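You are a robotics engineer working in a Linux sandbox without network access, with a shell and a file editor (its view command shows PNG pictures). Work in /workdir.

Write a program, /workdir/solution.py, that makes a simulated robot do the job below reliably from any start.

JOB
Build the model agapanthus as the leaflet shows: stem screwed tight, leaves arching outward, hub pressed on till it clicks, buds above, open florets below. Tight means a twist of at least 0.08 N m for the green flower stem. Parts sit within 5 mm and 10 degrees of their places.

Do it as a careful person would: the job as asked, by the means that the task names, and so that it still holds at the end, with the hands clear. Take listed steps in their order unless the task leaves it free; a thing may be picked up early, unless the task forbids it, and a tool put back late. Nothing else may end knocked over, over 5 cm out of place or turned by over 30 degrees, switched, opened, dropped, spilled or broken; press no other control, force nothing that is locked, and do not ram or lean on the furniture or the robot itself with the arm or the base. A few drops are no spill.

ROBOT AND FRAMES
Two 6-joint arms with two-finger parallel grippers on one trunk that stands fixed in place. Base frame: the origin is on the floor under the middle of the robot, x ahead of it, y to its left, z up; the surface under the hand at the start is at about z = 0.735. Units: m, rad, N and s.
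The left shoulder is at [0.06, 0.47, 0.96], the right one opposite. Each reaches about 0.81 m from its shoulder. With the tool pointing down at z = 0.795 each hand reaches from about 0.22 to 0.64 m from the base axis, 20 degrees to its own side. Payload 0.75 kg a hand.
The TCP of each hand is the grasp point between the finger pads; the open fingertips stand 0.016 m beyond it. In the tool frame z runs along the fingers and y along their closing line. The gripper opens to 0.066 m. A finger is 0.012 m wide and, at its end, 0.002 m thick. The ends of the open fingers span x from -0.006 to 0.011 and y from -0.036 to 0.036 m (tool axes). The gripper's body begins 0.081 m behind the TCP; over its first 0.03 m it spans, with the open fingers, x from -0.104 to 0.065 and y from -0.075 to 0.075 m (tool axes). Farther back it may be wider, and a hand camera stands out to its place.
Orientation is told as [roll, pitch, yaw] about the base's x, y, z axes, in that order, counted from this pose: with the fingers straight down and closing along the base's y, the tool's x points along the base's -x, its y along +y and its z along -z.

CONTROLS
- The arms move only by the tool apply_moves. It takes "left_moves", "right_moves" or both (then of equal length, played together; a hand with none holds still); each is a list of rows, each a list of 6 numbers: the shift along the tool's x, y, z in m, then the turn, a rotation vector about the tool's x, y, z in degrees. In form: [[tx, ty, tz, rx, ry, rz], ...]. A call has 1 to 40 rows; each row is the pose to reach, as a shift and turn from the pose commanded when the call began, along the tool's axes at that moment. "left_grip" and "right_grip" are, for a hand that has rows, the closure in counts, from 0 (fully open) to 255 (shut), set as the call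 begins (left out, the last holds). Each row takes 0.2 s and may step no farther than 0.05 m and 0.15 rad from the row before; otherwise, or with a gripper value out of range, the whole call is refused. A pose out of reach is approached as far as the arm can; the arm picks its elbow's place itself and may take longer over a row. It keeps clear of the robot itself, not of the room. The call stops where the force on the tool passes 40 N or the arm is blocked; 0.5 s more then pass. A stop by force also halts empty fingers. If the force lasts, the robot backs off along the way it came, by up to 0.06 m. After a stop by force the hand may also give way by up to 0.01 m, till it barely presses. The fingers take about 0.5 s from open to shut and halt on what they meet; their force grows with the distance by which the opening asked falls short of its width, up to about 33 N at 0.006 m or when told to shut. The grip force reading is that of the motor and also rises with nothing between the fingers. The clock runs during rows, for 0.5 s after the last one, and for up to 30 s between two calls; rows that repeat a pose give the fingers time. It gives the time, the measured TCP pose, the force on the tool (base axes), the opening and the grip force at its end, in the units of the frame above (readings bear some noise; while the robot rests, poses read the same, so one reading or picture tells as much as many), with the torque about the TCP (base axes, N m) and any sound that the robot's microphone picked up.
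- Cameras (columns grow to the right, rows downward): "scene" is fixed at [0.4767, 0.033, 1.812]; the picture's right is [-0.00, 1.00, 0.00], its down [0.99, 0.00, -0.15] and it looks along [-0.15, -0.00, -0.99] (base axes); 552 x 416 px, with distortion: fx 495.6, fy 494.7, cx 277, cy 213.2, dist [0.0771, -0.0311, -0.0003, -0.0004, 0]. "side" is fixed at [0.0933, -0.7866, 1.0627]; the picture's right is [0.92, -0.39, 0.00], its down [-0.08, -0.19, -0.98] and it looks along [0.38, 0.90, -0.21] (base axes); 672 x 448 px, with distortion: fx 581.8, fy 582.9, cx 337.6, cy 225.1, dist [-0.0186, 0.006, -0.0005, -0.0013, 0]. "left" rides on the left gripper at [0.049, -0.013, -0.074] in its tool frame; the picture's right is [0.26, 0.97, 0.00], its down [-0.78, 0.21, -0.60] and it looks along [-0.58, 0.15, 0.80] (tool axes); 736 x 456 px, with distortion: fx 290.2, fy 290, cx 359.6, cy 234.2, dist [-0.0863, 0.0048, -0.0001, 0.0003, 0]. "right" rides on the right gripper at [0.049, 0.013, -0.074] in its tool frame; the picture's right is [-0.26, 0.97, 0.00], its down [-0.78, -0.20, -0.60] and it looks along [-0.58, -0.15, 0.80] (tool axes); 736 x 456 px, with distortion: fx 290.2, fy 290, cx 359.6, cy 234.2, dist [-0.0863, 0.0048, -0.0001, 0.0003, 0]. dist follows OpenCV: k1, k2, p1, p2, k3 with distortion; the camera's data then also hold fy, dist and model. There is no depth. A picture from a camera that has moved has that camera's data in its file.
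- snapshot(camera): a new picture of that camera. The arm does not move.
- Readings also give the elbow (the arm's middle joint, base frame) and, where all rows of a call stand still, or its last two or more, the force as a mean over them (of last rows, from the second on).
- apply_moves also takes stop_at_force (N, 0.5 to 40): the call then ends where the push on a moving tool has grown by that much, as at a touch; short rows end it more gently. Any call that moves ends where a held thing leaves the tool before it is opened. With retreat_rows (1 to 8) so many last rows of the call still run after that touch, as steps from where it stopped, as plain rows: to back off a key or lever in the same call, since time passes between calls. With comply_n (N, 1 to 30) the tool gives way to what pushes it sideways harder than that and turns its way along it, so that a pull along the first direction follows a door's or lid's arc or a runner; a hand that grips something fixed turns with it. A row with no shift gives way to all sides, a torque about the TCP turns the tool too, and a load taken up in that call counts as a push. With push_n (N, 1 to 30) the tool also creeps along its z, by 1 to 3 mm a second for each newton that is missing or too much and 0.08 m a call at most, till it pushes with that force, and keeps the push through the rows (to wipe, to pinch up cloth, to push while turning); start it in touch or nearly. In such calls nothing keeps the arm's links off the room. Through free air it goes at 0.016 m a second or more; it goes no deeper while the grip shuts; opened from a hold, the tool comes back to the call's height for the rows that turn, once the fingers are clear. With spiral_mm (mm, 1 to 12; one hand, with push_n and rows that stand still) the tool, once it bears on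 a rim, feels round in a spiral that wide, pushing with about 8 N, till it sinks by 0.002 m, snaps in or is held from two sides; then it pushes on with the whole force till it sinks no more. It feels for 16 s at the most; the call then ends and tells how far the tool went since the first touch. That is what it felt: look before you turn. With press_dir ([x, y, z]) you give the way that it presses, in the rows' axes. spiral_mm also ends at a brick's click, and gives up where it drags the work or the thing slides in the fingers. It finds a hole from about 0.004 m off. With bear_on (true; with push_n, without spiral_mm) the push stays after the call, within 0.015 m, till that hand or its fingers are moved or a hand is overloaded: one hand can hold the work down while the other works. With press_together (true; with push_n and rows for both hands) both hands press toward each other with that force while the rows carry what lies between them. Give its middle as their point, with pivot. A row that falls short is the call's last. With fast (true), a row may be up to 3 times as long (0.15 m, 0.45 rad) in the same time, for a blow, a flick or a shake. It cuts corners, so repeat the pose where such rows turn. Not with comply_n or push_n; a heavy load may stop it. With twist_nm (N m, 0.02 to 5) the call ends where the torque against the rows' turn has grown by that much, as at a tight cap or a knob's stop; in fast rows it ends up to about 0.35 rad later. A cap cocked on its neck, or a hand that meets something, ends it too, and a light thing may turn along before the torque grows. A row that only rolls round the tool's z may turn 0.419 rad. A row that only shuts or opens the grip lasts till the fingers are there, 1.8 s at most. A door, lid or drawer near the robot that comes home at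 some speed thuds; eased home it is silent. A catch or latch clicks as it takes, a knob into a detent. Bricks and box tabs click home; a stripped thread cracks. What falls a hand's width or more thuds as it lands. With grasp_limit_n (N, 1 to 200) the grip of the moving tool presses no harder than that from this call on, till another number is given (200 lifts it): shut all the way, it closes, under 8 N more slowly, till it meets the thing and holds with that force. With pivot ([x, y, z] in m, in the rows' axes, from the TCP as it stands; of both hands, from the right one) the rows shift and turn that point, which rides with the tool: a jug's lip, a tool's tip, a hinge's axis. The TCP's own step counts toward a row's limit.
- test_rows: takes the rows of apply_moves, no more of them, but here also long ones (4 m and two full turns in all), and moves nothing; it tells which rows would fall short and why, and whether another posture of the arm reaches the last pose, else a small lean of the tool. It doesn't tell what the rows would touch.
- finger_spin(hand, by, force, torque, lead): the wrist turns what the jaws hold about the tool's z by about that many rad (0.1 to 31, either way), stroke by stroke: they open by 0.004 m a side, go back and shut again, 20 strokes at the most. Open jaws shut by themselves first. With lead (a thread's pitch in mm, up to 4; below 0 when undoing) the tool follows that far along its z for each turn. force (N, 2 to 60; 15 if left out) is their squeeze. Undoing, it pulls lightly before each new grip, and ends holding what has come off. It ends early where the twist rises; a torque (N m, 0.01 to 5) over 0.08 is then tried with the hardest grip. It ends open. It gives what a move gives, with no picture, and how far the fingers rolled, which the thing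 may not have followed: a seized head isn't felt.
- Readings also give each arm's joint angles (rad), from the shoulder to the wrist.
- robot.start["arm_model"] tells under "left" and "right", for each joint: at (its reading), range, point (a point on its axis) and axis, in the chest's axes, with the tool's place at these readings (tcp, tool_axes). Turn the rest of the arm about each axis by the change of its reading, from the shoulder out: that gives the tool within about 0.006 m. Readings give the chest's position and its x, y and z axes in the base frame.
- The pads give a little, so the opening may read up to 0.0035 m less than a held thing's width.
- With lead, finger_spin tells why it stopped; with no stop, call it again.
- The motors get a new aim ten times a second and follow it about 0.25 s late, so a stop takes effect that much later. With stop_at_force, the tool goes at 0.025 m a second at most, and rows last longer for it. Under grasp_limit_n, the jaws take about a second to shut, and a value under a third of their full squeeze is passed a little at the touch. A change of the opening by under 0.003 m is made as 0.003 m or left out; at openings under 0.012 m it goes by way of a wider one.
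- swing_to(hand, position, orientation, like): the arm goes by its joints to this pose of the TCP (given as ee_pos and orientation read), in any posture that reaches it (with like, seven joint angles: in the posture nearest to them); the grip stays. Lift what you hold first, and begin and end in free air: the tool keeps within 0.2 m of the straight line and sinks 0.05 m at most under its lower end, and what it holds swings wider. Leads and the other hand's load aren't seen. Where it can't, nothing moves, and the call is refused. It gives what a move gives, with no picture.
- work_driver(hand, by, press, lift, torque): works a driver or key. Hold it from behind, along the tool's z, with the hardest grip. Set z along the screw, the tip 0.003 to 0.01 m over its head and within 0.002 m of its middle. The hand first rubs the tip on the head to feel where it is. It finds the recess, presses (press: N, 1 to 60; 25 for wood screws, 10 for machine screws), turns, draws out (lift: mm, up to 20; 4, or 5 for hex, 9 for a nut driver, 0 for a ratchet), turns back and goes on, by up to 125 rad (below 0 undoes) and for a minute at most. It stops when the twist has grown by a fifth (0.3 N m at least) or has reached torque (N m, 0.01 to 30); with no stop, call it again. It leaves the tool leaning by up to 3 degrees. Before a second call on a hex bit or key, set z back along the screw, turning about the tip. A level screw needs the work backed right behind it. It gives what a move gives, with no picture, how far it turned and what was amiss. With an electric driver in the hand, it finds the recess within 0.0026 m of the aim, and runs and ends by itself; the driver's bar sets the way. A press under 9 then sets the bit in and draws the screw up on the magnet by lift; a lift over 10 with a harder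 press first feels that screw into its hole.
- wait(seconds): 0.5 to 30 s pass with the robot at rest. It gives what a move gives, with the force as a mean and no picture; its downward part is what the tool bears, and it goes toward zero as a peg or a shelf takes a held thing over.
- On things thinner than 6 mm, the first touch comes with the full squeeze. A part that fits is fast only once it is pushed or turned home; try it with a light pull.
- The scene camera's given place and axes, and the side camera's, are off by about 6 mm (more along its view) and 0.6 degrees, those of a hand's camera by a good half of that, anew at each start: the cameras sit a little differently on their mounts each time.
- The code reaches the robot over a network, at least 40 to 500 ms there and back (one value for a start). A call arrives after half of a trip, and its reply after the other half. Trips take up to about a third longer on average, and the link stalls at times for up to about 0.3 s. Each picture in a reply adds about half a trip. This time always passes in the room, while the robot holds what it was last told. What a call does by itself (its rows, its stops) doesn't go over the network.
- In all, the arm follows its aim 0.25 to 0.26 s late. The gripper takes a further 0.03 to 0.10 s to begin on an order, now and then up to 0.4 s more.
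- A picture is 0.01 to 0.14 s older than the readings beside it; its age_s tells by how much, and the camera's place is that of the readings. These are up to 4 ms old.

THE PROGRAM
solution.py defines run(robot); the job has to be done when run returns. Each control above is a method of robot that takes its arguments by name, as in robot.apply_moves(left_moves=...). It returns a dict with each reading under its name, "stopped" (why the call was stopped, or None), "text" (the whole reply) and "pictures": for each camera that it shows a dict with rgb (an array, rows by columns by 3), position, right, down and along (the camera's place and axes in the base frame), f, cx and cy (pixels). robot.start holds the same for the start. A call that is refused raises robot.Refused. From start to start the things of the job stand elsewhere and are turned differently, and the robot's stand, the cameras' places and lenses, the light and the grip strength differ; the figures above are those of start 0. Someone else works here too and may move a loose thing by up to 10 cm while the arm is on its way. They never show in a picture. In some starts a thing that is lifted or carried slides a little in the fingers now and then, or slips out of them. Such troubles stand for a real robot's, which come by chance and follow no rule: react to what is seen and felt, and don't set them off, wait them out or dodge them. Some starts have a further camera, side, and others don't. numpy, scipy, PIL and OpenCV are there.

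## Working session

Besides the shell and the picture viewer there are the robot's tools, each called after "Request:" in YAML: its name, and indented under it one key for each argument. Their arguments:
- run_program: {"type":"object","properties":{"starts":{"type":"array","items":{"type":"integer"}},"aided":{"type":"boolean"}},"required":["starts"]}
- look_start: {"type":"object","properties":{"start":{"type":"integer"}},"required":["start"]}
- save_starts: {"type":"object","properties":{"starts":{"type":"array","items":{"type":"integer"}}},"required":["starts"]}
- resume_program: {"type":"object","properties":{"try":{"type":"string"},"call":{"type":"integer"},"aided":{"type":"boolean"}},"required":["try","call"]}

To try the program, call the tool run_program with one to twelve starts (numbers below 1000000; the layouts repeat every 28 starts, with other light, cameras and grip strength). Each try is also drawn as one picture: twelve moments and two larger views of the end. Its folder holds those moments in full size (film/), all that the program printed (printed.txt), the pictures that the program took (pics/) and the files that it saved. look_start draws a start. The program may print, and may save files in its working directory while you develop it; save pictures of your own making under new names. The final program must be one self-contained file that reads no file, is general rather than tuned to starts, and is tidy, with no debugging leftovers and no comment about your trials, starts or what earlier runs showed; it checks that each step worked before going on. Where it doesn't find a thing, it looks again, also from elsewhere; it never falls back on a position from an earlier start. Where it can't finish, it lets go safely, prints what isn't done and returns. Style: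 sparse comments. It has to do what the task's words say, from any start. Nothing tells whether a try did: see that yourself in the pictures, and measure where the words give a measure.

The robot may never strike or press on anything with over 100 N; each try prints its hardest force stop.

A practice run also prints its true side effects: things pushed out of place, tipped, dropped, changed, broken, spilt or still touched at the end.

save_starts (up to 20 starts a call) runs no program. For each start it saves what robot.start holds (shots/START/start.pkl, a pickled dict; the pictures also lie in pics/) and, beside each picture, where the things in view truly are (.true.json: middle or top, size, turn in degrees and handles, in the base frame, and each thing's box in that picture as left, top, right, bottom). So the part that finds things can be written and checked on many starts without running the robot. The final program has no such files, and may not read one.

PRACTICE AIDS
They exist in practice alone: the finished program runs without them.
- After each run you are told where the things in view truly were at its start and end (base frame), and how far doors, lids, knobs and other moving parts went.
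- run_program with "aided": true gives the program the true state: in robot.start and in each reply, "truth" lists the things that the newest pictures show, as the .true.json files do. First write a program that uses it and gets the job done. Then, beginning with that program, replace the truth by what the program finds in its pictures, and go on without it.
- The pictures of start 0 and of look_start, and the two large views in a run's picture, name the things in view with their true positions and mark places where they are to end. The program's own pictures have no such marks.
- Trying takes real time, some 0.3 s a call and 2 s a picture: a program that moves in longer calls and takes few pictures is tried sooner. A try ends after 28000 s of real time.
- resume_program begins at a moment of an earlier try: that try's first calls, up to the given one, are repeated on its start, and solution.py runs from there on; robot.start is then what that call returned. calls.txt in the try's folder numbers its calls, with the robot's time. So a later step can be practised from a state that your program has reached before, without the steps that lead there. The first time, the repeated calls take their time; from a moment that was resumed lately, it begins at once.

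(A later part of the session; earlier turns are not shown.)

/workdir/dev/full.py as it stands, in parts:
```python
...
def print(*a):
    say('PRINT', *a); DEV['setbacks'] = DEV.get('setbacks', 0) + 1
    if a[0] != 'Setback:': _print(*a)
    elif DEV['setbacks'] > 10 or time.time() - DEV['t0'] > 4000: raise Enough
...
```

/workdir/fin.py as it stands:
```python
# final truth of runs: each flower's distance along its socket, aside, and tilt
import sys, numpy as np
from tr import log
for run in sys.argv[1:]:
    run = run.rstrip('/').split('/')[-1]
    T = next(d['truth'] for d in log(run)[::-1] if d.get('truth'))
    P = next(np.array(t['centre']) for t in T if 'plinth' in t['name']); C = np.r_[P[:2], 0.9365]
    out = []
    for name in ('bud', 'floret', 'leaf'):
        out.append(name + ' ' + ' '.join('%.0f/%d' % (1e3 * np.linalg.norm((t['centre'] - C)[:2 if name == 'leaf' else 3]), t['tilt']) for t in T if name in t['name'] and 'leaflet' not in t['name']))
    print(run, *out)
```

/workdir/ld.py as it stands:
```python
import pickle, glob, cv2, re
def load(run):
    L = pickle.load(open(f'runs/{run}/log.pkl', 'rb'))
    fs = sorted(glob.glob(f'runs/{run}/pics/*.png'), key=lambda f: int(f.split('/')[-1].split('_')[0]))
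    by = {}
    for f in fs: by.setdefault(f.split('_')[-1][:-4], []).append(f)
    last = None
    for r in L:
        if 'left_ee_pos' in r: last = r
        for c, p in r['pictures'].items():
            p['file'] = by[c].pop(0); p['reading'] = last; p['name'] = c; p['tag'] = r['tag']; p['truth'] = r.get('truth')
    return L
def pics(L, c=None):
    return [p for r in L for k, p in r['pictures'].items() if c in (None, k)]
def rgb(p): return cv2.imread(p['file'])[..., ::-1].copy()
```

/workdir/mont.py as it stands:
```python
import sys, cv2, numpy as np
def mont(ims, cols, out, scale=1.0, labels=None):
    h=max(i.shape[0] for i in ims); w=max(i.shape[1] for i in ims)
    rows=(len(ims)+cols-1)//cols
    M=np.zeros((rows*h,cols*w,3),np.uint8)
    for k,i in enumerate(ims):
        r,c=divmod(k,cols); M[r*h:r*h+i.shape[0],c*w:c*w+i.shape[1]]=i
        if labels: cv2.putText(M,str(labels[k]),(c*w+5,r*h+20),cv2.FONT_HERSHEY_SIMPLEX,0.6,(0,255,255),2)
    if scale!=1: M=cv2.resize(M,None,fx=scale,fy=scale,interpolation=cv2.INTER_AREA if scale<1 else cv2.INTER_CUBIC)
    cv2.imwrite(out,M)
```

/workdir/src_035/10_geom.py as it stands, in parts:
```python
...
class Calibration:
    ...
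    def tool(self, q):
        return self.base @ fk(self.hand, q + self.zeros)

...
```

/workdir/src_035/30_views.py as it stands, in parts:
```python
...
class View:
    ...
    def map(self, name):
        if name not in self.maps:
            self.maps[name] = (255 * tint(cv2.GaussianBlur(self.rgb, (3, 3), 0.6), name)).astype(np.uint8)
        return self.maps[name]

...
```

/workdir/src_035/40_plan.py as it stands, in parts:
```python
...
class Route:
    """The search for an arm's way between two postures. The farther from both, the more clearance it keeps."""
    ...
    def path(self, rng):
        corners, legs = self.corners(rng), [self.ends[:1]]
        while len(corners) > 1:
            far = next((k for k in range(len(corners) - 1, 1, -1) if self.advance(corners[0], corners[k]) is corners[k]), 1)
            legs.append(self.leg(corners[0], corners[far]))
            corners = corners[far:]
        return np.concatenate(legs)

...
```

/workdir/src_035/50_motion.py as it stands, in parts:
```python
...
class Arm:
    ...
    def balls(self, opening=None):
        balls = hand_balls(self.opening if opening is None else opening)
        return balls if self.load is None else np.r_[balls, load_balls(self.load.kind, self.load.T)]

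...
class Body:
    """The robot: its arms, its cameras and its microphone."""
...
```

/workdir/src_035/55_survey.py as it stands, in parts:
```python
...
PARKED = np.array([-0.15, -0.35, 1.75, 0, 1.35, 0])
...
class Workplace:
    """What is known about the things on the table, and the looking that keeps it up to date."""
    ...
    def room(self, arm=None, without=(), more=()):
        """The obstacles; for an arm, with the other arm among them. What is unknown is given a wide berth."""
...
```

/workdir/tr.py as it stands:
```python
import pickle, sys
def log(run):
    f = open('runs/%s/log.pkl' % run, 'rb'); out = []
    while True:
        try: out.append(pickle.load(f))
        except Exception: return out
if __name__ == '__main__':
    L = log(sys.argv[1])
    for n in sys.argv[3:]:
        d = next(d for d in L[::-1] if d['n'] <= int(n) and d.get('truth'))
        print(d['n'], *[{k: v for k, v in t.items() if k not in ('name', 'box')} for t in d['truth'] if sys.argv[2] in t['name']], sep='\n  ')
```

```bash
cd /workdir && cp -r src src_036 && python fin.py runs/036_start{25,26,27,30,38,39} ; for r in runs/036_*; do echo $r; grep -h "PRINT\|SHOVE" $r/trace.txt; done; cat src/55_survey.py
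```

```text
036_start25 bud 52/39 53/37 52/36 53/36 52/35 53/6 floret 51/67 52/69 51/69 51/68 51/68 leaf 69/4 70/4 69/4 70/4
036_start26 bud 53/39 52/35 52/38 52/37 53/37 53/5 floret 51/68 51/69 51/66 51/69 51/69 leaf 69/4 69/4 69/4 69/4
036_start27 bud 52/35 53/37 52/35 52/39 52/37 53/6 floret 50/69 51/69 52/69 51/68 51/68 leaf 69/4 69/4 69/4 69/4
036_start30 bud 52/36 52/35 53/6 52/38 53/37 53/37 floret 51/69 51/67 51/68 51/67 52/70 leaf 69/4 69/4 69/4 70/4
036_start38 bud 53/37 53/36 52/38 52/39 53/7 53/37 floret 51/69 51/69 52/68 51/68 52/69 leaf 69/4 69/4 69/4 69/6
036_start39 bud 53/35 52/38 52/38 52/38 52/38 53/6 floret 51/69 51/69 51/69 51/69 51/69 leaf 68/4 69/4 69/4 70/4
runs/036_start25
[1018 t1504 w1779 c138] PRINT The agapanthus is built.
runs/036_start26
[423 t728 w802 c52] PRINT Setback: the leaf could not be got into a fitting hold
[440 t774 w843 c55] SHOVE leaf [439.4 -32.4 764.5] z[ 0.61  0.58 -0.54] yaw 43
[450 t800 w867 c60] PRINT Setback: no leaf could be brought to its seat
[525 t957 w1033 c75] PRINT Setback: the leaf has shifted in the hand
[526 t959 w1034 c75] PRINT Setback: no leaf could be brought to its seat
[1285 t1967 w2368 c174] PRINT Setback: the floret is not where it should be
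[1371 t2151 w2563 c194] PRINT The agapanthus is built.
runs/036_start27
[383 t702 w762 c54] PRINT Setback: the leaf is not where it should be
[418 t769 w815 c57] PRINT Setback: the leaf could not be got into a fitting hold
[586 t1016 w1134 c76] SHOVE leaf [550.5 170.  746. ] z[ 0.41 -0.87 -0.26] yaw -65
[602 t1054 w1168 c82] PRINT Setback: no leaf could be brought to its seat
[695 t1242 w1398 c97] PRINT Setback: the leaf could not be got into a fitting hold
[1346 t2211 w2684 c203] PRINT The agapanthus is built.
runs/036_start30
[1055 t1702 w2017 c149] PRINT Setback: the floret is not where it should be
[1133 t1866 w2197 c164] PRINT The agapanthus is built.
runs/036_start38
[897 t1453 w1708 c106] PRINT Setback: the left arm stopped: stopped in row 7 (left hand): the force on the tool passed its limit at 42 N (the readings are from after the stop); the commanded pose is now the measured one
[916 t1492 w1743 c108] PRINT Setback: the fingers missed the floret
[934 t1542 w1783 c110] PRINT Setback: the left arm stopped: stopped in row 14 (left hand): the force on the tool passed its limit at 41 N (the readings are from after the stop); the commanded pose is now the measured one
[940 t1552 w1791 c111] PRINT Setback: the floret is not where it should be
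[972 t1631 w1860 c117] PRINT Setback: the left arm stopped: stopped in row 5 (left hand): the force on the tool passed its limit at 41 N (the readings are from after the stop); the commanded pose is now the measured one
[1165 t1958 w2316 c149] SHOVE floret [494.9 244.9 736.4] z[ 0.22 -0.96  0.19] yaw 32
[1178 t1993 w2347 c155] PRINT Setback: no floret could be brought to its seat
[1266 t2180 w2551 c175] PRINT The agapanthus is built.
runs/036_start39
[444 t825 w869 c58] PRINT Setback: the leaf could not be got into a fitting hold
[1063 t1810 w2083 c155] PRINT Setback: the fingers missed the floret
[1124 t1929 w2227 c167] PRINT The agapanthus is built.
runs/036_start41
[424 t697 w836 c51] PRINT Setback: the leaf could not be got into a fitting hold
[440 t734 w874 c55] SHOVE leaf [504.9  24.7 747. ] z[ 0.86 -0.44 -0.27] yaw -28
[455 t770 w905 c61] PRINT Setback: no leaf could be brought to its seat
[475 t823 w947 c64] SHOVE leaf [504.5  24.6 747.2] z[ 0.86 -0.44 -0.27] yaw -29
[475 t823 w953 c70] PRINT Setback: no leaf could be brought to its seat
[476 t831 w957 c70] SHOVE leaf [504.5  24.6 747.2] z[ 0.86 -0.44 -0.27] yaw -29
[487 t854 w980 c76] PRINT Setback: no leaf could be brought to its seat
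[507 t902 w1025 c79] SHOVE leaf [511.4  21.5 763. ] z[ 0.75 -0.39 -0.53] yaw -28
[507 t902 w1033 c85] PRINT Setback: no leaf could be brought to its seat
[508 t911 w1039 c85] SHOVE leaf [511.4  21.5 763. ] z[ 0.75 -0.39 -0.53] yaw -28
[508 t911 w1046 c91] PRINT Setback: no leaf could be brought to its seat
[514 t930 w1064 c94] SHOVE leaf [511.4  21.5 763. ] z[ 0.75 -0.39 -0.53] yaw -28
[514 t930 w1072 c99] PRINT Setback: no leaf could be brought to its seat
[515 t939 w1076 c100] SHOVE leaf [511.4  21.5 763. ] z[ 0.75 -0.39 -0.53] yaw -28
[515 t939 w1083 c106] PRINT Setback: no leaf could be brought to its seat
[516 t947 w1087 c106] SHOVE leaf [511.4  21.5 763. ] z[ 0.75 -0.39 -0.53] yaw -28
[516 t947 w1094 c112] PRINT Setback: no leaf could be brought to its seat
[517 t954 w1098 c112] SHOVE leaf [511.4  21.5 763. ] z[ 0.75 -0.39 -0.53] yaw -28
[517 t954 w1106 c118] PRINT Setback: no leaf could be brought to its seat
[518 t962 w1110 c118] SHOVE leaf [511.4  21.5 763. ] z[ 0.75 -0.39 -0.53] yaw -28
[532 t991 w1140 c124] PRINT Setback: no leaf could be brought to its seat
runs/036_start42
[0 t0 w1 c2] PRINT Nothing is built: no free way for the left arm


# ------------------------------------------------------------------ survey

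KIT = {BOARD: 1, RACK: 1, PLINTH: 1, STEM: 1, LEAF: 4, BUD: 6, HUB: 1, FLORET: 5}
STANDS = (BOARD, RACK, PLINTH)
HOMES = {STEM: (RACK, RACK_PEGS), LEAF: (RACK, RACK_SLOTS), BUD: (BOARD, BOARD_HOLES)}
PARKED = np.array([-0.15, -0.35, 1.75, 0, 1.35, 0])
PARKED_WITH_LOAD = np.array([0.45, 0.2, 1.35, 0, 1.35, 0])


class Workplace:
    """What is known about the things on the table, and the looking that keeps it up to date."""

    def __init__(self, body):
        self.body, self.rig, self.arms, self.rng = body, body.rig, body.arms, body.rng
        self.things, self.lost = [], []

    def all(self, kind):
        return [thing for thing in self.things if thing.kind is kind]

    def one(self, kind):
        if not self.all(kind):
            raise Failure('the %s was not found' % kind.name)
        return self.all(kind)[0]

    def missing(self):
        return [kind for kind, count in KIT.items() if len(self.all(kind)) < count]

    def forget(self, thing):
        self.things = [other for other in self.things if other not in thing.stack]
        self.lost.append(thing)

    def add(self, found):
        """Takes note of a thing, which may be one that was lost."""
        thing = min((thing for thing in self.lost if thing.kind is found.kind), key=lambda t: norm(t.centre - found.centre), default=found)
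        if thing is not found:
            self.lost.remove(thing)
            turn = heading(thing.T) - heading(found.T)
            thing.move(found.T @ spin(turn - wrap(turn, np.pi / 2)) if thing.kind is PLINTH else found.T)
        self.things += thing.stack

    def room(self, arm=None, without=(), more=()):
        """The obstacles; for an arm, with the other arm among them. What is unknown is given a wide berth."""
        clouds = [carry(thing.T, thing.mesh.skin) for thing in self.things if not thing.holder and thing not in without]
        if arm is not None:
            clouds.append(arm.other.cloud())
        if not self.all(BENCH):
            clouds.append(grid((0.58,), np.arange(-0.7, 0.7, 0.015), np.arange(TABLE, 1.6, 0.015)))
        floor = TABLE
        if not (self.all(PLINTH) and self.all(RACK)):
            floor = max([TABLE + 0.17] + [cloud_of(standing(thing.stack))[:, 2].max() for thing in self.lost])
        return Room(clouds + list(more), floor)

    def park(self, arm):
        goal = PARKED_WITH_LOAD if arm.load else PARKED
        if distance(arm.q, goal) > 0.03:
            arm.travel(goal, self.room(arm))

    def go(self, arm, postures):
        """Brings an arm to the first of some postures; tells whether the other arm had to give way."""
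        postures = np.atleast_2d(postures)
        if Room([arm.other.cloud()], 0).arm_clearance(arm.calibration, postures, arm.balls()).min() > 0.012:
            with suppress(Blocked):
                arm.travel(postures[0], self.room(arm))
                return False
        self.park(arm.other)
        arm.travel(postures[0], self.room(arm))
        return True

    def aim_camera(self, arm, points, distances, lowest, others, room, blockers, across=None):
        """Brings an arm's camera to where it sees some points, from another side than some other camera poses do."""
        middle = points.mean(0)
        sides = np.array([T[:3, 3] for T in others if norm(T[:3, 3] - middle) < distances[1] + 0.03] + [middle - EZ]) - middle
        q, cameras = viewpoints(arm.calibration, middle, distances, self.rng, 3000, lowest)
        sight = carry(inv(arm.calibration.camera(arm.q)), middle)
        if abs(sight[0]) < 0.4 * sight[2] and abs(sight[1] / sight[2] + 0.3) < 0.2:
            q, cameras = np.r_[q, [arm.q]], np.r_[cameras, [arm.calibration.camera(arm.q)]]
        rays, way = cameras[:, :3, 3] - middle, distance(q, arm.q)
        costs = 6 * norm(rays, axis=1) + 2 * ramp(angle(rays[:, None], sides).min(1), 0.8, 0) + 0.5 * way + 0.2 * (way > 0)
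        if across is not None:
            costs += 0.8 / (0.25 + np.abs(unit(rays) @ across))
        ranking, some = np.argsort(costs + 9 * (arm.calibration.tool(q)[:, 2, 3] < TABLE + 0.08) * bool(self.missing())), []
        for batch in np.array_split(ranking, 1 + len(ranking) // 100):
            if len(some) < 50 and len(batch):
                some += list(batch[room.arm_clearance(arm.calibration, q[batch], hand_balls(OPEN)) > 0.022])
        if not some:
            raise Blocked('the %s hand finds no place to look from' % arm.hand)
        backdrop = standing(thing for thing in self.things if thing.kind in (STEM, LEAF, BUD, FLORET))
        unclear = [4 * hidden(eye, points, blockers + hand_meshes(tool, OPEN)[:2]).mean() + hidden(eye, 2 * points - eye, backdrop).mean()
                   for eye, tool in zip(cameras[some, :3, 3], arm.calibration.tool(q[some]))]
        goal = q[some[np.argmin(costs[some] + unclear)]]
        if distance(goal, arm.q) > 0:
            self.go(arm, goal)
        arm.grip(OPEN)

    def peek(self, arm, target, distances, lowest, others=()):
        """A picture of the target, or none if it can't be had."""
        points = target + grid((-0.015, 0.015), (-0.015, 0.015), (0.01,))
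        try:
            self.aim_camera(arm, points, distances, lowest, others, self.room(arm), standing(self.things) + arm.other.meshes(arm.other.q))
        except Blocked:
            return []
        return self.body.look(arm.hand)

    def close_ups(self, target, count, earlier=(), distances=(0.2, 0.32), lowest=0.45):
        views = []
        for arm in sorted(self.arms.values(), key=lambda arm: norm(shoulder(arm.hand) - target)):
            for _ in range(0 if arm.load else count - len(views)):
                views += self.peek(arm, target, distances, lowest, [view.T for view in (*earlier, *views)])
        return views

    def tour(self, arm, targets, distances, count, lowest):
        """Pictures of the targets from postures that differ widely."""
        room = self.room(arm)
        q, _ = viewpoints(arm.calibration, targets, distances, self.rng, 4000, lowest)
        q = q[(np.abs(q[:, 3]) < 1.7) & (np.abs(q[:, 5]) < 2.3)][:300]
        q = q[room.arm_clearance(arm.calibration, q, arm.balls()) >= HORIZON - 1e-3]
        stops, views = list(q[spread_out(q * [3, 3, 3, 1, 2, 0.7], count)]) if len(q) else [], []
        while stops:
            with suppress(Failure):
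                arm.travel(stops.pop(np.argmin(distance(np.array(stops), arm.q))), room)
                views += self.body.look(arm.hand)
        return views

    def calibrate(self):
        """Learns the arms' errors from pictures of the leaflet and the table; returns those pictures."""
        views, untied = [], set(HANDS)
        for arm in self.arms.values():
            self.park(arm)
        for _ in range(3):
            for hand, arm in self.arms.items():
                tour = self.tour(arm, [0.62, 0.05, TABLE + 0.1], (0.24, 0.45), 8, 0.3)
                if hand in untied and len(tour) > 4 and fit_mount(self.rig, hand, tour):
                    untied.remove(hand)
                views += tour
                for x, y in ((0.45, 0.08), (0.58, 0.4), (0.35, 0.38)):
                    views += self.peek(arm, np.array([x, 0.07 - SIDE[hand] * y, TABLE]), (0.28, 0.36), 0.8, [arm.calibration.camera(arm.q)])
                self.park(arm)
            for view in views:
                view.refresh()
            landmarks = Landmarks(views)
            fitting = landmarks.adjust(self.rig)
            if all(sum(n >= 25 for n, view in zip(fitting, views) if view.name == hand) >= 6 for hand in HANDS):
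                bench = find_bench(landmarks.points)
                if bench and not untied:
                    self.rig.keep()
                    self.things.append(bench)
                    return views
        raise Failure('the arms could not be calibrated')

    def confirm(self, thing, views, least, spread=LOOSE, reaches=(10, 5, 3, 2)):
        """Whether the views show a thing about where it was; if so, its pose is brought up to date."""
        before = thing.T
        if settle(self.rig, thing, views, self.things, STANDING if thing.kind in STANDS else spread, reaches) > least:
            return True
        thing.move(before)
        return False

    def search(self, views):
        """Adds whatever is missing and shows in the views."""
        for ghost in [Thing(thing.kind, thing.T) for thing in self.lost]:
            if self.confirm(ghost, views, 0.6) and plausible(ghost, self.things):
                self.add(ghost)
        for kind in STANDS:
            if kind in self.missing() and (stand := find_stand(self.rig, kind, views, self.things)):
                self.add(stand)
        if not self.all(PLINTH):
            return
        for kind, (home, places) in HOMES.items():
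            if kind in self.missing() and self.all(home):
                for part in find_at(self.rig, kind, self.one(home).T @ places, views, self.things)[:KIT[kind] - len(self.all(kind))]:
                    self.add(part)
        for kind in (FLORET, BUD, HUB, STEM, LEAF):
            while kind in self.missing() and (part := find_part(self.rig, kind, views, self.things, self.rng)):
                self.add(part)

    def leads(self, views):
        """Places worth a closer look: odd patches of colour, where things went missing, and what the views leave out."""
        colours = Colours(views, self.things)
        for hue in dict.fromkeys(kind.hue for kind in self.missing() if kind not in STANDS and self.all(PLINTH)):
            yield from itertools.islice(colours.seeds(hue), 3)
        for thing in self.lost:
            yield np.r_[thing.centre[:2], TABLE + 0.01]
        spots = grid(np.arange(-0.34, 0.1, 0.02), np.arange(-0.47, 0.48, 0.02), (0.012,))
        spots = carry(self.one(BENCH).T, spots[(spots[:, 0] < -0.01) | (np.abs(spots[:, 1]) > 0.22)])
        stands = standing(thing for thing in self.things if thing.kind in STANDS)
        spots[hidden(np.array([0.45, 0, 9]), spots, stands), 2] += 0.035
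        seen = sum(view.at(view.free, view.project(spots)) * ~hidden(view.T[:3, 3], spots, standing(self.things))
                   * (norm(spots - view.T[:3, 3], axis=1) < 0.42) for view in views)
        blind = spots[seen <= seen.min() + 1]
        yield from blind[np.argsort(-cKDTree(blind).query_ball_point(blind, 0.09, return_length=True))]

    def hunt(self, views):
        """Looks from ever new places for what is missing."""
        visited = [np.zeros(3)]
        self.search(views)
        while self.missing() and len(visited) < 14:
            visited.append(next((lead for lead in self.leads(views) if norm(visited - lead, axis=1).min() > 0.05), visited[-1]))
            distances = (0.32, 0.45) if set(STANDS) & set(self.missing()) else (0.2, 0.32)
            views = views + self.close_ups(visited[-1], 2, views, distances)
            self.search(views)

    def review(self, doubted=()):
        """Looks again at everything around things that are lost or in doubt, and then for what is missing."""
        for arm in self.arms.values():
            with suppress(Blocked):
                self.park(arm)
        views, spots = self.body.look(*self.body.fixed), []
        for thing in [*doubted, *self.lost]:
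            if all(norm(thing.centre[:2] - spot) > 0.1 for spot in spots):
                spots.append(thing.centre[:2])
                views += self.close_ups(np.r_[spots[-1], TABLE + 0.03], 3, distances=(0.3, 0.42), lowest=0.65)
        riders = [rider for thing in self.things for rider in thing.riders]
        for thing in self.things[1:]:
            if not thing.holder and thing not in riders and any(norm(thing.centre[:2] - spot) < 0.15 for spot in spots):
                if not self.confirm(thing, views, 0.5):
                    self.forget(thing)
        self.hunt(views)

    def survey(self):
        views = self.calibrate() + self.body.look(*self.body.fixed)
        fit(self.rig, {self.one(BENCH): STANDING * [1, 1, 0.05, 0.3, 3, 1]}, views[::-2], [], (24, 12, 6, 4))
        self.things += filter(None, (find_stand(self.rig, kind, views, self.things) for kind in STANDS))
        fit(self.rig, dict.fromkeys(self.things[1:], STANDING), views, self.things, (4, 2), learn=True)
        self.rig.keep()
        for view in views:
            view.refresh()
        self.hunt(views)
```

```bash
cd /workdir && cat src/40_plan.py src/50_motion.py
```

```text
# ---------------------------------------------------- clearance and routes

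STAND = Mesh(block(-100, 195, -620, 620, 760, 840), *[block(-40, 150, y - 85, y + 85, 840, 985) for y in (-470, 470)], grain=0.015)
LEVERS = np.array([0.6, 0.6, 0.45, 0.2, 0.22, 0.12])
ROAMING = (-1, -1.2, 0.5, -3, 0.2, -3), (2, 1.15, 2.6, 3, 1.85, 3)
HORIZON = 0.03


class Failure(Exception):
    """A step didn't work out."""


class Blocked(Failure):
    """There is no free way."""


class Lost(Failure):
    def __init__(self, thing):
        super().__init__('the %s is not where it should be' % thing.kind.name)
        self.thing = thing


def comfort(q, stretch):
    """How far postures are from the arm's limits: positive if usable, 1 if well inside."""
    limits = np.minimum(q - Q_LOW, Q_HIGH - q).min(-1)
    return np.min([(limits - 0.1) / 0.25, (0.595 - stretch) / 0.03, (stretch - 0.22) / 0.05,
                   (q[..., 4] - 0.25) / 0.3, (1.85 - q[..., 4]) / 0.1, np.ones_like(stretch)], 0)


def distance(a, b):
    return norm((a - b) * LEVERS, axis=-1)


class Room:
    """Clouds of points that an arm has to keep clear of."""

    def __init__(self, clouds, floor=TABLE):
        self.tree = cKDTree(np.concatenate([STAND.skin, *clouds]), 32, balanced_tree=False)
        self.floor = floor

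    def gaps(self, centres, radii):
        gaps = np.minimum(centres[..., 2] - self.floor - radii, HORIZON)
        for group in (radii <= 0.016, radii > 0.016):
            if group.any():
                near = self.tree.query(centres[..., group, :], distance_upper_bound=HORIZON + radii[group].max())[0]
                gaps[..., group] = np.minimum(gaps[..., group], near - radii[group])
        return gaps

    def clearance(self, T, balls):
        return self.gaps(carry(T, balls[:, :3]), balls[:, 3]).min(-1)

    def arm_clearance(self, calibration, q, balls):
        tool, elbow, wrist = chain(calibration.hand, q + calibration.zeros)
        forearm = wrist[..., None, :] + np.linspace(0, 0.8, 6)[:, None] * (elbow - wrist)[..., None, :]
        return np.minimum(self.clearance(calibration.base @ tool, balls), self.gaps(forearm, np.full(6, 0.042)).min(-1))


class Route:
    """The search for an arm's way between two postures. The farther from both, the more clearance it keeps."""

    def __init__(self, room, calibration, ends, balls):
        self.room, self.calibration, self.ends, self.balls = room, calibration, np.array(ends), balls
        self.at_ends, self.tools, self.margin = self.gaps(self.ends), calibration.tool(self.ends), 0.018

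    def gaps(self, q):
        return self.room.arm_clearance(self.calibration, q, self.balls)

    @staticmethod
    def leg(a, b):
        return np.linspace(a, b, 2 + int(np.abs((b - a) * LEVERS).sum() / 0.014))[1:]

    def advance(self, a, b):
        """The posture b if the straight way to it is free, else one well before the obstacle."""
        way = self.leg(a, b)
        for first in range(0, len(way), 16):
            q = way[first:first + 16]
            away = norm(self.calibration.tool(q)[:, None, :3, 3] - self.tools[:, :3, 3], axis=2)
            blocked = self.gaps(q) < np.minimum((self.at_ends - 0.003 + 8 * self.margin * away).min(1), self.margin)
            if blocked.any():
                return np.r_[[a], way][int(0.6 * (first + blocked.argmax()))]
        return b

    def beside(self, q, rng):
        """A posture drawn back and up from q, or one anywhere around it."""
        T = shift(rng.random(3) ** 2 * [-0.06, 0, 0.2]) @ self.calibration.tool(q) @ shift(-0.1 * rng.random() * EZ)
        drawn, stretch = self.calibration.joints(T)
        if stretch > 0.6 or rng.random() < 0.4:
            drawn = q + rng.random() * (0.12 * rng.normal(size=6) / LEVERS - [0, 0.3, 0, 0, 0, 0])
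        return np.clip(drawn, *ROAMING)

    def corners(self, rng):
        """Grows ways from both ends till they meet."""
        trees = [[[end]] for end in self.ends]

        def grow(tree, q):
            way = min(tree, key=lambda way: distance(way[-1], q))
            tree.append(way + [self.advance(way[-1], q)])
            return tree[-1][-1]

        for attempt in range(240):
            self.margin = 0.018 if attempt < 80 else 0.008
            own, other = trees[attempt % 2], trees[1 - attempt % 2]
            q = grow(own, self.beside(own[rng.integers(len(own))][-1], rng)) if attempt else own[0][0]
            if grow(other, q) is q:
                return trees[0][-1] + trees[1][-1][-2::-1]
        raise Blocked('no free way for the %s arm' % self.calibration.hand)

    def path(self, rng):
        corners, legs = self.corners(rng), [self.ends[:1]]
        while len(corners) > 1:
            far = next((k for k in range(len(corners) - 1, 1, -1) if self.advance(corners[0], corners[k]) is corners[k]), 1)
            legs.append(self.leg(corners[0], corners[far]))
            corners = corners[far:]
        return np.concatenate(legs)

    def low_path(self, rng):
        """A path that is fit for carrying: short, low, and over the table."""
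        def toll(q):
            spots = self.calibration.tool(q)[:, :3, 3]
            risks = spots[:, 2] - TABLE + 3 * np.maximum(self.tools[:, 0, 3].min() - spots[:, 0], 0)
            return (norm(np.diff(spots, axis=0), axis=1) + 0.3 * distance(q[1:], q[:-1])) @ (risks[1:] + risks[:-1])

        paths = [self.path(rng)]
        with suppress(Blocked):
            paths.extend(self.path(rng) for _ in range(2))
        path = min(paths, key=lambda q: toll(q) + 0.01 * (self.gaps(q) < 0.016).sum())
        self.margin = 0.9 * HORIZON
        for _ in range(100):
            i, j = np.sort(rng.integers(-5, len(path) + 5, 2).clip(0, len(path) - 1))
            a, b, share = path[i], path[j], rng.random() ** 2
            via = share * path[(i + j) // 2] + (1 - share) * (a + b) / 2 + 0.03 * distance(a, b) * rng.normal(size=6) / LEVERS
            via = np.clip(via, *ROAMING)
            stretch = np.r_[[a], self.leg(a, via), self.leg(via, b)]
            if toll(stretch) < toll(path[i:j + 1]) - 0.002 and self.advance(a, via) is via and self.advance(via, b) is b:
                path = np.r_[path[:i], stretch, path[j + 1:]]
        return path


def viewpoints(calibration, targets, distances, rng, count=1500, lowest=0.15):
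    """Postures that show one of the targets in the free part of the hand's picture, and their cameras' poses."""
    height, turn = rng.uniform(lowest, 1, count), rng.uniform(0, 2 * np.pi, count)
    back = np.c_[np.sqrt(1 - height[:, None] ** 2) * np.c_[np.cos(turn), np.sin(turn)], height]
    eye = rng.choice(np.atleast_2d(targets), count) + rng.uniform(*distances, (count, 1)) * back
    sight = np.c_[rng.uniform(-0.3, 0.3, count), rng.uniform(-0.45, -0.25, count), np.ones(count)]
    camera = pose(frame(-back, rng.normal(size=(count, 3))) @ flipped(frame(sight, EX)), eye)
    q, stretch = calibration.joints(camera @ inv(calibration.mount))
    usable = comfort(q, stretch) > 0
    return q[usable], camera[usable]


# ------------------------------------------------------------------ motion

OPEN, SHUT = 0.0659, 0.0002
STIFFNESS = np.array([43.0, 265, 227, 78, 37, 10.4])


class Arm:
    """One arm. Its joints sag and stick, so what it is told (its aim) is kept apart from where it is (q)."""
    SAG = np.array([0, 45, 18, 78, 40, 0]) / 1000
    STICKING = np.array([2.5, 8.5, 8, 3, 5, 4.5]) / 1000
    STICKING_UNDER_LOAD = np.array([0, 19, 0, 0, 0, 0]) / 1000
    LEAST_TURN = np.array([0.7, 2, 2, 2, 2, 2]) / 1000

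    def __init__(self, body, hand):
        self.body, self.hand, self.calibration = body, hand, body.rig.arms[hand]
        self.q = self.aim = self.opening = self.force = self.torque = self.load = self.hold = None
        self.aim_known = False
        self.bias, self.correction = np.zeros(6), np.eye(4)

    @property
    def other(self):
        return self.body.arms[OTHER[self.hand]]

    @property
    def tool(self):
        return self.correction @ self.calibration.tool(self.q)

    def joints(self, T):
        return self.calibration.joints(inv(self.correction) @ T)

    def balls(self, opening=None):
        balls = hand_balls(self.opening if opening is None else opening)
        return balls if self.load is None else np.r_[balls, load_balls(self.load.kind, self.load.T)]

    def meshes(self, q):
        return arm_meshes(self.hand, q + self.calibration.zeros, self.calibration.tool(q), self.opening)

    def cloud(self, q=None):
        """Points on the arm and its load, as it stands or at the joint angles q."""
        q = self.q if q is None else q
        return cloud_of(self.meshes(q) + ([(self.load.mesh, self.calibration.tool(q) @ self.load.T)] if self.load else []))

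    def lag(self, q, way):
        """How far beyond their aim the joints come to rest after turning in the directions `way`."""
        tool, elbow, wrist = chain(self.hand, q[..., None, :] + 1e-5 * np.eye(7, 6))
        height = 0.35 * elbow[..., 2] + 0.55 * wrist[..., 2] + 0.45 * tool[..., 2, 3]
        load = (height[..., 6:] - height[..., :6]) / 1e-5
        return self.bias + self.SAG * load - (self.STICKING + self.STICKING_UNDER_LOAD * np.abs(load)) * way

    def lose_aim(self):
        self.aim, self.aim_known = self.q - np.clip(0, self.lag(self.q, 1), self.lag(self.q, -1)), False

    def send(self, aims, **options):
        """Runs through joint aims, with further rows where they lie too far apart."""
        aims = np.r_[[self.aim], aims]
        while True:
            poses = fk(self.hand, aims)
            steps = twist_to(poses[:-1], poses[1:])
            long = np.nonzero((norm(steps[:, :3], axis=1) > 0.148) | (norm(steps[:, 3:], axis=1) > 0.049))[0]
            if not len(long):
                break
            aims = np.insert(aims, long + 1, (aims[long] + aims[long + 1]) / 2, 0)
        for first in range(1, len(aims), 40):
            rows = twist_to(np.eye(4), inv(poses[first - 1]) @ poses[first:first + 40])
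            options[self.hand + '_moves'] = np.c_[rows[:, 3:], np.degrees(rows[:, :3])].tolist()
            reply = self.body.call('apply_moves', **options)
            self.aim = aims[first:first + 40][-1]
            trouble = reply['stopped'] or next((reply[key] for key in reply if 'out of reach' in key), None)
            if trouble:
                self.lose_aim()
                raise Failure('the %s arm stopped: %s' % (self.hand, trouble))

    def regain_aim(self):
        T = fk(self.hand, self.aim)
        self.body.call('swing_to', hand=self.hand, position=T[:3, 3].tolist(), like=np.insert(self.aim, 2, 0).tolist(),
                       orientation=Rotation.from_matrix(T[:3, :3] @ DOWN).as_euler('xyz').tolist())
        self.aim_known = True

    def travel(self, goal, room):
        """Goes to the joint angles `goal` by a free way, the more slowly the closer things are."""
        route = Route(room, self.calibration, (self.q, goal), self.balls())
        path = route.low_path(self.body.rng) if self.load else route.path(self.body.rng)
        gaps, poses = route.gaps(path[1:]), fk(self.hand, path)
        steps = twist_to(poses[:-1], poses[1:])
        pace = np.clip(gaps / HORIZON, 0.25, 1) ** 1.3
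        rows = np.r_[0, np.cumsum(np.maximum(norm(steps[:, :3], axis=1) / 0.13, norm(steps[:, 3:], axis=1) / 0.04) / pace)]
        marks = np.linspace(0, rows[-1], 2 + int(rows[-1]))
        marks = np.r_[marks[:-1], marks[-1] - marks[1] * np.array([0.4, 0.1, 0])]
        path = np.stack([np.interp(marks, rows, joint) for joint in path.T], 1)
        aims = path[1:] - self.lag(path[1:], np.tanh(np.diff(path, axis=0) / np.diff(marks)[:, None].clip(1e-6) / 0.002))
        if not self.aim_known:
            freest = np.interp(marks[1:], rows[1:], gaps).argmax()
            self.send(aims[:freest + 1])
            self.regain_aim()
            aims = aims[freest:]
        self.send(np.r_[aims, aims[-1:], [goal - self.lag(goal, 0)]])
        self.bias, self.correction = np.zeros(6), np.eye(4)

    def drive(self, path, learning=0.0, force=(0, 0, 0), point=PAD, **options):
        """Follows a short joint path, while a point of the tool pushes with a force."""
        torques = jacobian(self.hand, self.q + self.calibration.zeros).T @ np.r_[np.cross(self.tool[:3, :3] @ point, force), force]
        way = np.clip(np.diff(np.r_[[self.q], path], axis=0) * len(path) / self.LEAST_TURN, -1, 1)
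        self.send(path - self.lag(path, way) + torques / STIFFNESS, **options)
        self.bias = np.clip(self.bias + learning * np.clip(self.q - path[-1], -0.006, 0.006), -0.012, 0.012)

    def step(self, goal, stride=0.0025, **manner):
        """Moves the tool straight to a pose nearby."""
        twist = twist_to(self.tool, goal)
        count = 1 + int(max(norm(twist[3:]), 0.08 * norm(twist[:3])) / stride)
        path = self.joints(nudged(self.tool, np.linspace(0, 1, count + 1)[1:, None] * twist))[0]
        self.drive(self.q + wrap(path - self.q), **manner)

    def turns_for(self, moves, point, joints):
        """Small turns of some of the joints that shift a point of the tool."""
        J = jacobian(self.hand, self.q + self.calibration.zeros)
        J = np.r_[0.03 * J[:3], J[3:] - skew(self.tool[:3, :3] @ point) @ J[:3]] * joints
        return moves @ np.linalg.pinv(J)[:, 3:].T

    def nudge(self, move, point=PAD, learning=0.3):
        """Shifts a point of the tool by a few millimetres without the shoulder, which sticks the most."""
        goal = self.q + self.turns_for(move, point, [1, 0, 1, 1, 1, 1])
        self.drive(np.linspace(self.q, goal, 2 + int(norm(move) / 0.0025))[1:], learning)

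    def roll(self, by, centre, **manner):
        """Turns the upright hand about its pads, which stay over a centre."""
        path = self.q + np.linspace(0, SIDE[self.hand] * by, 2 + int(abs(by) / 0.14))[1:, None] * np.eye(6)[5]
        misses = centre - carry(self.correction @ self.calibration.tool(path), PAD)
        self.drive(path + self.turns_for(misses * [1, 1, 0], PAD, [1, 0, 0, 1, 1, 0]), **manner)

    def drag(self, move):
        """Slides a heavy thing over the table, taking up a part of its weight; returns how far it came."""
        start, pull, length = self.tool, 1.0, norm(move)
        for _ in range(60):
            done = (self.tool[:3, 3] - start[:3, 3]) @ unit(move)
            if done > length - 0.004:
                break
            ahead = min(0.012, length - done)
            self.step(shift((done + ahead) * unit(move)) @ start, 0.004, force=pull * unit(move) + 5 * EZ)
            made = (self.tool[:3, 3] - start[:3, 3]) @ unit(move) - done
            pull = np.clip(pull + 0.7 * np.clip(1 - made / ahead, -1, 1), 0, 10)
        self.step(self.tool)
        return (self.tool[:3, 3] - start[:3, 3]) * [1, 1, 0]

    def reach(self, goal, tolerance=0.001, point=PAD, tries=8, stride=0.0025):
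        """Brings a point of the tool to where the pose `goal` puts it; returns how far off it stays."""
        for _ in range(tries):
            miss = carry(goal, point) - carry(self.tool, point)
            if norm(miss) > 0.0045 or norm(twist_to(self.tool, goal)[:3]) > 0.04:
                self.step(goal, stride, learning=0.15)
            elif norm(miss) > tolerance:
                self.nudge(0.8 * miss, point)
        return norm(carry(goal, point) - carry(self.tool, point))

    def grip(self, opening, **options):
        counts = int(np.clip(round(255 * (1 - opening / OPEN)), 0, 255))
        if abs(opening - self.opening) > 0.001 or not opening:
            self.send([self.aim], **{self.hand + '_grip': counts}, **options)


class Body:
    """The robot: its arms, its cameras and its microphone."""

    def __init__(self, robot):
        self.robot, self.rng = robot, np.random.default_rng(0)
        pictures = robot.start['pictures']
        self.rig = Rig({hand: inv(read_pose(robot.start, hand)) @ given_pose(pictures[hand]) for hand in HANDS})
        self.arms = {hand: Arm(self, hand) for hand in HANDS}
        self.fixed = {name: Station((0.012, 0.008), given_pose(pictures[name])) for name in pictures if name not in HANDS}
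        self.clicked = False
        self.read(robot.start)
        for arm in self.arms.values():
            arm.lose_aim()

    def read(self, reply):
        for hand, arm in self.arms.items():
            arm.q, arm.opening = read_joints(reply, hand), reply[hand + '_opening']
            arm.force, arm.torque = np.array(reply[hand + '_force']), np.array(reply[hand + '_ft_torque'])
        self.clicked |= any(sound in str(reply.get('heard')) for sound in ('click', 'snap'))

    def call(self, control, **arguments):
        try:
            reply = getattr(self.robot, control)(**arguments)
        except self.robot.Refused as refusal:
            raise Failure('%s was refused: %s' % (control, refusal)) from None
        if 'left_ee_pos' in reply:
            self.read(reply)
        return reply

    def look(self, *cameras):
        pictures = {name: self.call('snapshot', camera=name)['pictures'][name] for name in cameras}
        stations = dict(self.fixed)
        for hand, arm in self.arms.items():
            stations[hand] = Station((0.0015, 0.0005), calibration=arm.calibration, q=arm.q)
        openings = {hand: arm.opening for hand, arm in self.arms.items()}
        return [View(picture, name, stations, openings) for name, picture in pictures.items()]
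```

```bash
cd /workdir && cat rp.py; ls runs/036_start42; cat runs/036_start42/trace.txt; cat dev/log.py | head -60
```

```text
from off import *
import json, sys
from tr import log
class Fake:
    class Refused(Exception): pass
    def __init__(s, run): s.run = run; s.L = {d['n']: d for d in log(run)}; s.n = 0; S = [n for n, d in s.L.items() if d['call'] == 'snapshot']; P = sorted((f for f in glob.glob('runs/%s/pics/*.png' % run) if '/000_' not in f), key=lambda f: int(f.split('/')[-1].split('_')[0])); s.files = dict(zip(S[::-1], P[::-1]))
    def pic(s, n, cam):
        base = s.files[n][:-4]; assert base.endswith(cam); p = json.load(open(base + '.json')); p['rgb'] = cv2.imread(base + '.png')[..., ::-1].copy(); return p
    def snapshot(s, camera): s.n += 1; return {'pictures': {camera: s.pic(s.n, camera)}}
    def look(s, body, last):
        """views of the run of snapshots that ends at call `last`"""
        n = last
        while s.L[n]['call'] == 'snapshot': n -= 1
        body.robot = s; body.read(s.L[n]); cams = []
        for k in range(last, n, -1):
            if s.L[k]['args']['camera'] in cams: break
            cams.insert(0, s.L[k]['args']['camera'])
        s.n = last - len(cams); return body.look(*cams)
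def ck(run, n):
    f = max((f for f in glob.glob('runs/%s/d/*.pkl' % run) if 'hunt' not in f and int(f[:-4].split('_')[-1]) <= n), key=lambda f: int(f[:-4].split('_')[-1]))
    return rebuilt(undump(f))
def tagged(run, tag, lo, hi):
    return [n for l in open('runs/%s/trace.txt' % run) if l[0] == '[' and ('] ' + tag) in l and lo <= (n := int(l[1:].split()[0])) <= hi]
film
film.png
log.pkl
pics
printed.txt
solution.py
trace.txt
[0 t0 w1 c2] PRINT Nothing is built: no free way for the left arm


# ---- development only
import pickle, time, io, os, sys, traceback, zlib
np.set_printoptions(precision=4, suppress=True, linewidth=200)
DEV = dict(calls=0, t=0.0, t0=time.time(), pics={}, log=None, dumps=0, run=os.getcwd(), truth=None)
SHARED = {k: v for k, v in list(globals().items()) if isinstance(v, Kind)}
SHARED.update({k + '.mesh': v.mesh for k, v in list(SHARED.items())})
SHARED.update({k: v for k, v in list(globals().items()) if isinstance(v, type) and v.__module__ == Kind.__module__})
Grip.__new__.__defaults__ = (0,) * 3
IDS = {id(v): k for k, v in SHARED.items()}
class Pk(pickle.Pickler):
    def persistent_id(s, o): return 'robot' if o is DEV.get('robot', s) else IDS.get(id(o))
class Un(pickle.Unpickler):
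    def persistent_load(s, k): return DEV.get('robot') if k == 'robot' else SHARED[k]
def say(*a):
    with open(DEV['run'] + '/trace.txt', 'a') as f: __import__('builtins').print('[%d t%.0f w%.0f c%.0f]' % (DEV['calls'] + DEV.get('base', 0), DEV['t'], time.time() - DEV['t0'], time.process_time()), *a, file=f)
def dump(name, obj):
    os.makedirs(DEV['run'] + '/d', exist_ok=True); b = io.BytesIO(); Pk(b).dump(obj)
    open(DEV['run'] + '/d/%s.pkl' % name, 'wb').write(b.getvalue())
def undump(path): return Un(open(path, 'rb')).load()
Arm.hold = None; Body.clicked = False
def rebuilt(old):
    if hasattr(old.seats[0], 'play'): old.planner.__init__(old.place); return old
    b = Builder(old.place); b.site = old.site
    for t in b.place.things: t.riders = ()
    for s, o in zip(b.seats, old.seats):
        if o.part: s.fill(o.part)
        if o in old.fastened: b.fastened.add(s)
        if o in old.fastened and s.kind is STEM: s.part.T = s.T
    return b
def _wset(s, d): vars(s).update({'lost': [], **d})
Workplace.__setstate__ = _wset
def _vget(s): return {k: v for k, v in vars(s).items() if k not in ('rgb', 'maps', 'free', 'robot', 'image')}
def _vset(s, d):
    import glob
    vars(s).update(d); s.maps = {}
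    s.file = sorted(glob.glob('%s/pics/*_%s.png' % (s.run, s.name)), key=lambda f: int(f.split('/')[-1].split('_')[0]))[s.number]
    s.rgb = cv2.imread(s.file)[..., ::-1].copy()
View.__getstate__, View.__setstate__ = _vget, _vset
_vinit = View.__init__
def _vi(s, picture, name, *a): _vinit(s, picture, name, *a); s.number, s.run = picture.get('number', 0), DEV['run']
View.__init__ = _vi
class Spy:
    def __init__(s, robot):
        s.r, s.start, s.Refused = robot, robot.start, robot.Refused
        DEV['log'] = open('log.pkl', 'wb'); DEV['robot'] = s
        import glob
        for f in glob.glob('pics/*.png'): c = f.split('_')[-1][:-4]; DEV['pics'][c] = DEV['pics'].get(c, 0) + 1
    def __getattr__(s, name):
        def f(**a):
            try: r = getattr(s.r, name)(**a)
            except s.Refused as e: say('REFUSED', name, e); raise
            DEV['calls'] += 1; DEV['t'] = r.get('t', DEV['t'])
            for c, p in (r.get('pictures') or {}).items(): p['number'] = DEV['pics'].get(c, 0); DEV['pics'][c] = p['number'] + 1
            if r.get('truth'): DEV['truth'] = r['truth']
            extra = {k: v for k, v in r.items() if v and k not in ('t', 'text', 'pictures', 'truth') and not k.startswith(('left_', 'right_', 'chest', 'left joints', 'right joints'))}
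            if extra: say(name, extra)
            d = {k: v for k, v in r.items() if k != 'pictures'}; d.update(call=name, args=a, n=DEV['calls']); pickle.dump(d, DEV['log']); DEV['log'].flush()
            return r
```

Request:
save_starts:
  starts: [42]

```text
shots/42: start.pkl, pics/000_scene.true.json, pics/000_right.true.json, pics/000_left.true.json, pics/000_side.true.json
```

```bash
cd /workdir && ls shots | tr '\n' ' '; cat > t53.py <<'E'
from off import *
import pickle, sys
class R:
    class Refused(Exception): pass
for n in sorted(map(int,os.listdir('shots'))):
    r=R(); r.start=pickle.load(open('shots/%d/start.pkl'%n,'rb'))
    p=Workplace(Body(r)); out=[]
    for h,a in p.arms.items():
        rt=Route(p.room(a),a.calibration,(a.q,PARKED),a.balls())
        try: k=len(rt.path(p.rng))
        except Blocked: k='BLOCKED'
        out+= [h,a.tool[:3,3].round(3),a.q.round(2),(rt.at_ends*1e3).round(0),k]
    print(n,*out)
E
python t53.py
```

```text
0 1 10 11 12 13 14 15 16 17 18 19 2 20 21 22 23 24 25 26 27 3 4 42 5 6 7 8 9 0 left [0.379 0.178 0.983] [ 0.74  0.27  1.46 -0.    1.42  0.74] [30. 30.] 83 right [ 0.31  -0.171  1.071] [0.87 0.11 1.4  0.   1.64 0.88] [30. 30.] 89
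1 left [0.338 0.105 1.042] [ 0.92  0.36  1.13 -0.    1.66  0.92] [30. 30.] 111 right [ 0.308 -0.174  1.072] [ 0.87  0.1   1.41 -0.    1.65  0.87] [30. 30.] 88
2 left [0.441 0.247 0.982] [0.53 0.31 1.42 0.   1.43 0.53] [19. 30.] 83 right [ 0.287 -0.041  1.048] [1.08 0.48 0.92 0.   1.75 1.08] [30. 30.] 132
3 left [0.382 0.171 0.997] [ 0.75  0.29  1.39 -0.    1.47  0.75] [30. 30.] 88 right [ 0.341 -0.098  1.016] [ 0.93  0.39  1.18 -0.    1.59  0.92] [30. 30.] 109
4 left [0.33  0.129 0.987] [ 0.9   0.28  1.44 -0.    1.43  0.9 ] [30. 30.] 93 right [ 0.321 -0.15   1.05 ] [0.89 0.19 1.36 0.   1.6  0.88] [30. 30.] 93
5 left [0.328 0.135 1.04 ] [ 0.9   0.25  1.31 -0.    1.59  0.89] [30. 30.] 98 right [ 0.347 -0.233  1.061] [0.69 0.05 1.51 0.   1.59 0.69] [30. 30.] 72
6 left [0.32  0.154 1.069] [0.88 0.18 1.31 0.   1.67 0.88] [30. 30.] 95 right [ 0.382 -0.169  0.983] [ 0.75  0.31  1.42 -0.    1.43  0.75] [30. 30.] 87
7 left [0.272 0.102 1.08 ] [ 1.05  0.24  1.19 -0.    1.72  1.05] [30. 30.] 111 right [ 0.32  -0.15   1.048] [0.89 0.19 1.37 0.   1.6  0.88] [30. 30.] 93
8 left [0.329 0.132 0.988] [ 0.9   0.27  1.45 -0.    1.43  0.9 ] [30. 30.] 92 right [ 0.369 -0.196  1.012] [0.72 0.2  1.47 0.   1.48 0.72] [30. 30.] 80
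9 left [0.332 0.123 1.026] [ 0.91  0.29  1.29 -0.    1.57  0.9 ] [30. 30.] 100 right [ 0.313 -0.165  1.047] [0.88 0.13 1.45 0.   1.57 0.87] [30. 30.] 87
10 left [0.264 0.12  1.068] [1.04 0.17 1.33 0.   1.66 1.04] [30. 30.] 102 right [ 0.322 -0.148  1.04 ] [ 0.89  0.2   1.38 -0.    1.57  0.89] [30. 30.] 93
11 left [0.339 0.295 1.046] [ 0.56 -0.09  1.72 -0.    1.52  0.56] [30. 30.] 52 right [ 0.352 -0.033  0.958] [ 0.98  0.65  0.94 -0.    1.57  0.98] [30. 30.] 135
12 left [0.31  0.172 1.062] [0.87 0.11 1.43 0.   1.62 0.87] [30. 30.] 87 right [ 0.275 -0.093  1.066] [ 1.05  0.27  1.19 -0.    1.69  1.05] [30. 30.] 112
13 left [0.39  0.151 0.959] [ 0.77  0.38  1.38 -0.    1.39  0.77] [30. 30.] 91 right [ 0.32  -0.151  1.016] [ 0.89  0.19  1.47 -0.    1.49  0.89] [30. 30.] 88
14 left [0.346 0.235 1.075] [ 0.69  0.04  1.47 -0.    1.64  0.69] [30. 30.] 74 right [ 0.278 -0.08   0.96 ] [ 1.06  0.34  1.45 -0.    1.37  1.06] [30. 30.] 102
15 left [0.352 0.225 1.004] [0.7  0.09 1.64 0.   1.42 0.7 ] [30. 30.] 67 right [ 0.273 -0.099  1.075] [ 1.05  0.25  1.19 -0.    1.71  1.05] [30. 30.] 111
16 left [0.322 0.148 1.028] [ 0.89  0.2   1.41 -0.    1.54  0.89] [30. 30.] 91 right [ 0.372 -0.19   1.028] [0.73 0.21 1.4  0.   1.54 0.73] [30. 30.] 84
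17 left [0.375 0.186 1.01 ] [0.73 0.24 1.43 0.   1.49 0.73] [30. 30.] 83 right [ 0.28  -0.074  1.087] [ 1.06  0.37  0.98 -0.    1.81  1.06] [30. 30.] 125
18 left [0.322 0.147 1.003] [ 0.89  0.21  1.49 -0.    1.45  0.89] [30. 30.] 87 right [ 0.309 -0.173  1.059] [ 0.87  0.1   1.45 -0.    1.6   0.87] [30. 30.] 86
19 left [0.279 0.077 1.051] [1.06 0.33 1.15 0.   1.67 1.06] [30. 30.] 116 right [ 0.311 -0.17   1.05 ] [0.87 0.11 1.46 0.   1.58 0.87] [30. 30.] 86
20 left [0.321 0.15  1.044] [ 0.89  0.19  1.38 -0.    1.59  0.89] [30. 30.] 92 right [ 0.333 -0.119  0.985] [0.91 0.32 1.39 0.   1.44 0.91] [30. 30.] 96
21 left [0.281 0.074 1.087] [1.06 0.37 0.97 0.   1.81 1.06] [30. 30.] 126 right [ 0.372 -0.192  1.02 ] [ 0.73  0.21  1.43 -0.    1.51  0.72] [30. 30.] 82
22 left [0.326 0.138 1.027] [0.89 0.24 1.37 0.   1.55 0.89] [30. 30.] 94 right [ 0.312 -0.167  1.048] [ 0.88  0.13  1.45 -0.    1.57  0.87] [30. 30.] 86
23 left [0.379 0.179 1.006] [ 0.74  0.26  1.4  -0.    1.49  0.74] [30. 30.] 86 right [ 0.323 -0.145  1.029] [0.89 0.21 1.4  0.   1.54 0.89] [30. 30.] 92
24 left [0.344 0.083 0.998] [0.94 0.44 1.15 0.   1.56 0.94] [30. 30.] 113 right [ 0.357 -0.218  1.012] [ 0.7   0.12  1.58 -0.    1.45  0.7 ] [30. 30.] 71
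25 left [0.336 0.112 1.029] [0.91 0.34 1.22 0.   1.6  0.91] [30. 30.] 106 right [ 0.373 -0.189  1.012] [0.73 0.22 1.44 0.   1.49 0.73] [30. 30.] 82
26 left [0.266 0.116 1.078] [1.04 0.19 1.27 0.   1.7  1.04] [30. 30.] 105 right [ 0.377 -0.18   0.994] [0.74 0.26 1.44 0.   1.45 0.74] [30. 30.] 84
27 left [0.344 0.306 1.007] [ 0.52 -0.08  1.84 -0.    1.39  0.52] [30. 30.] 50 right [ 0.352 -0.04   1.011] [0.97 0.63 0.79 0.   1.73 0.97] [30. 30.] 137
42 left [0.489 0.344 0.98 ] [0.28 0.33 1.39 0.   1.43 0.28] [-7. 30.] BLOCKED right [ 0.351 -0.042  1.001] [0.97 0.62 0.85 0.   1.69 0.97] [30. 30.] 134
```

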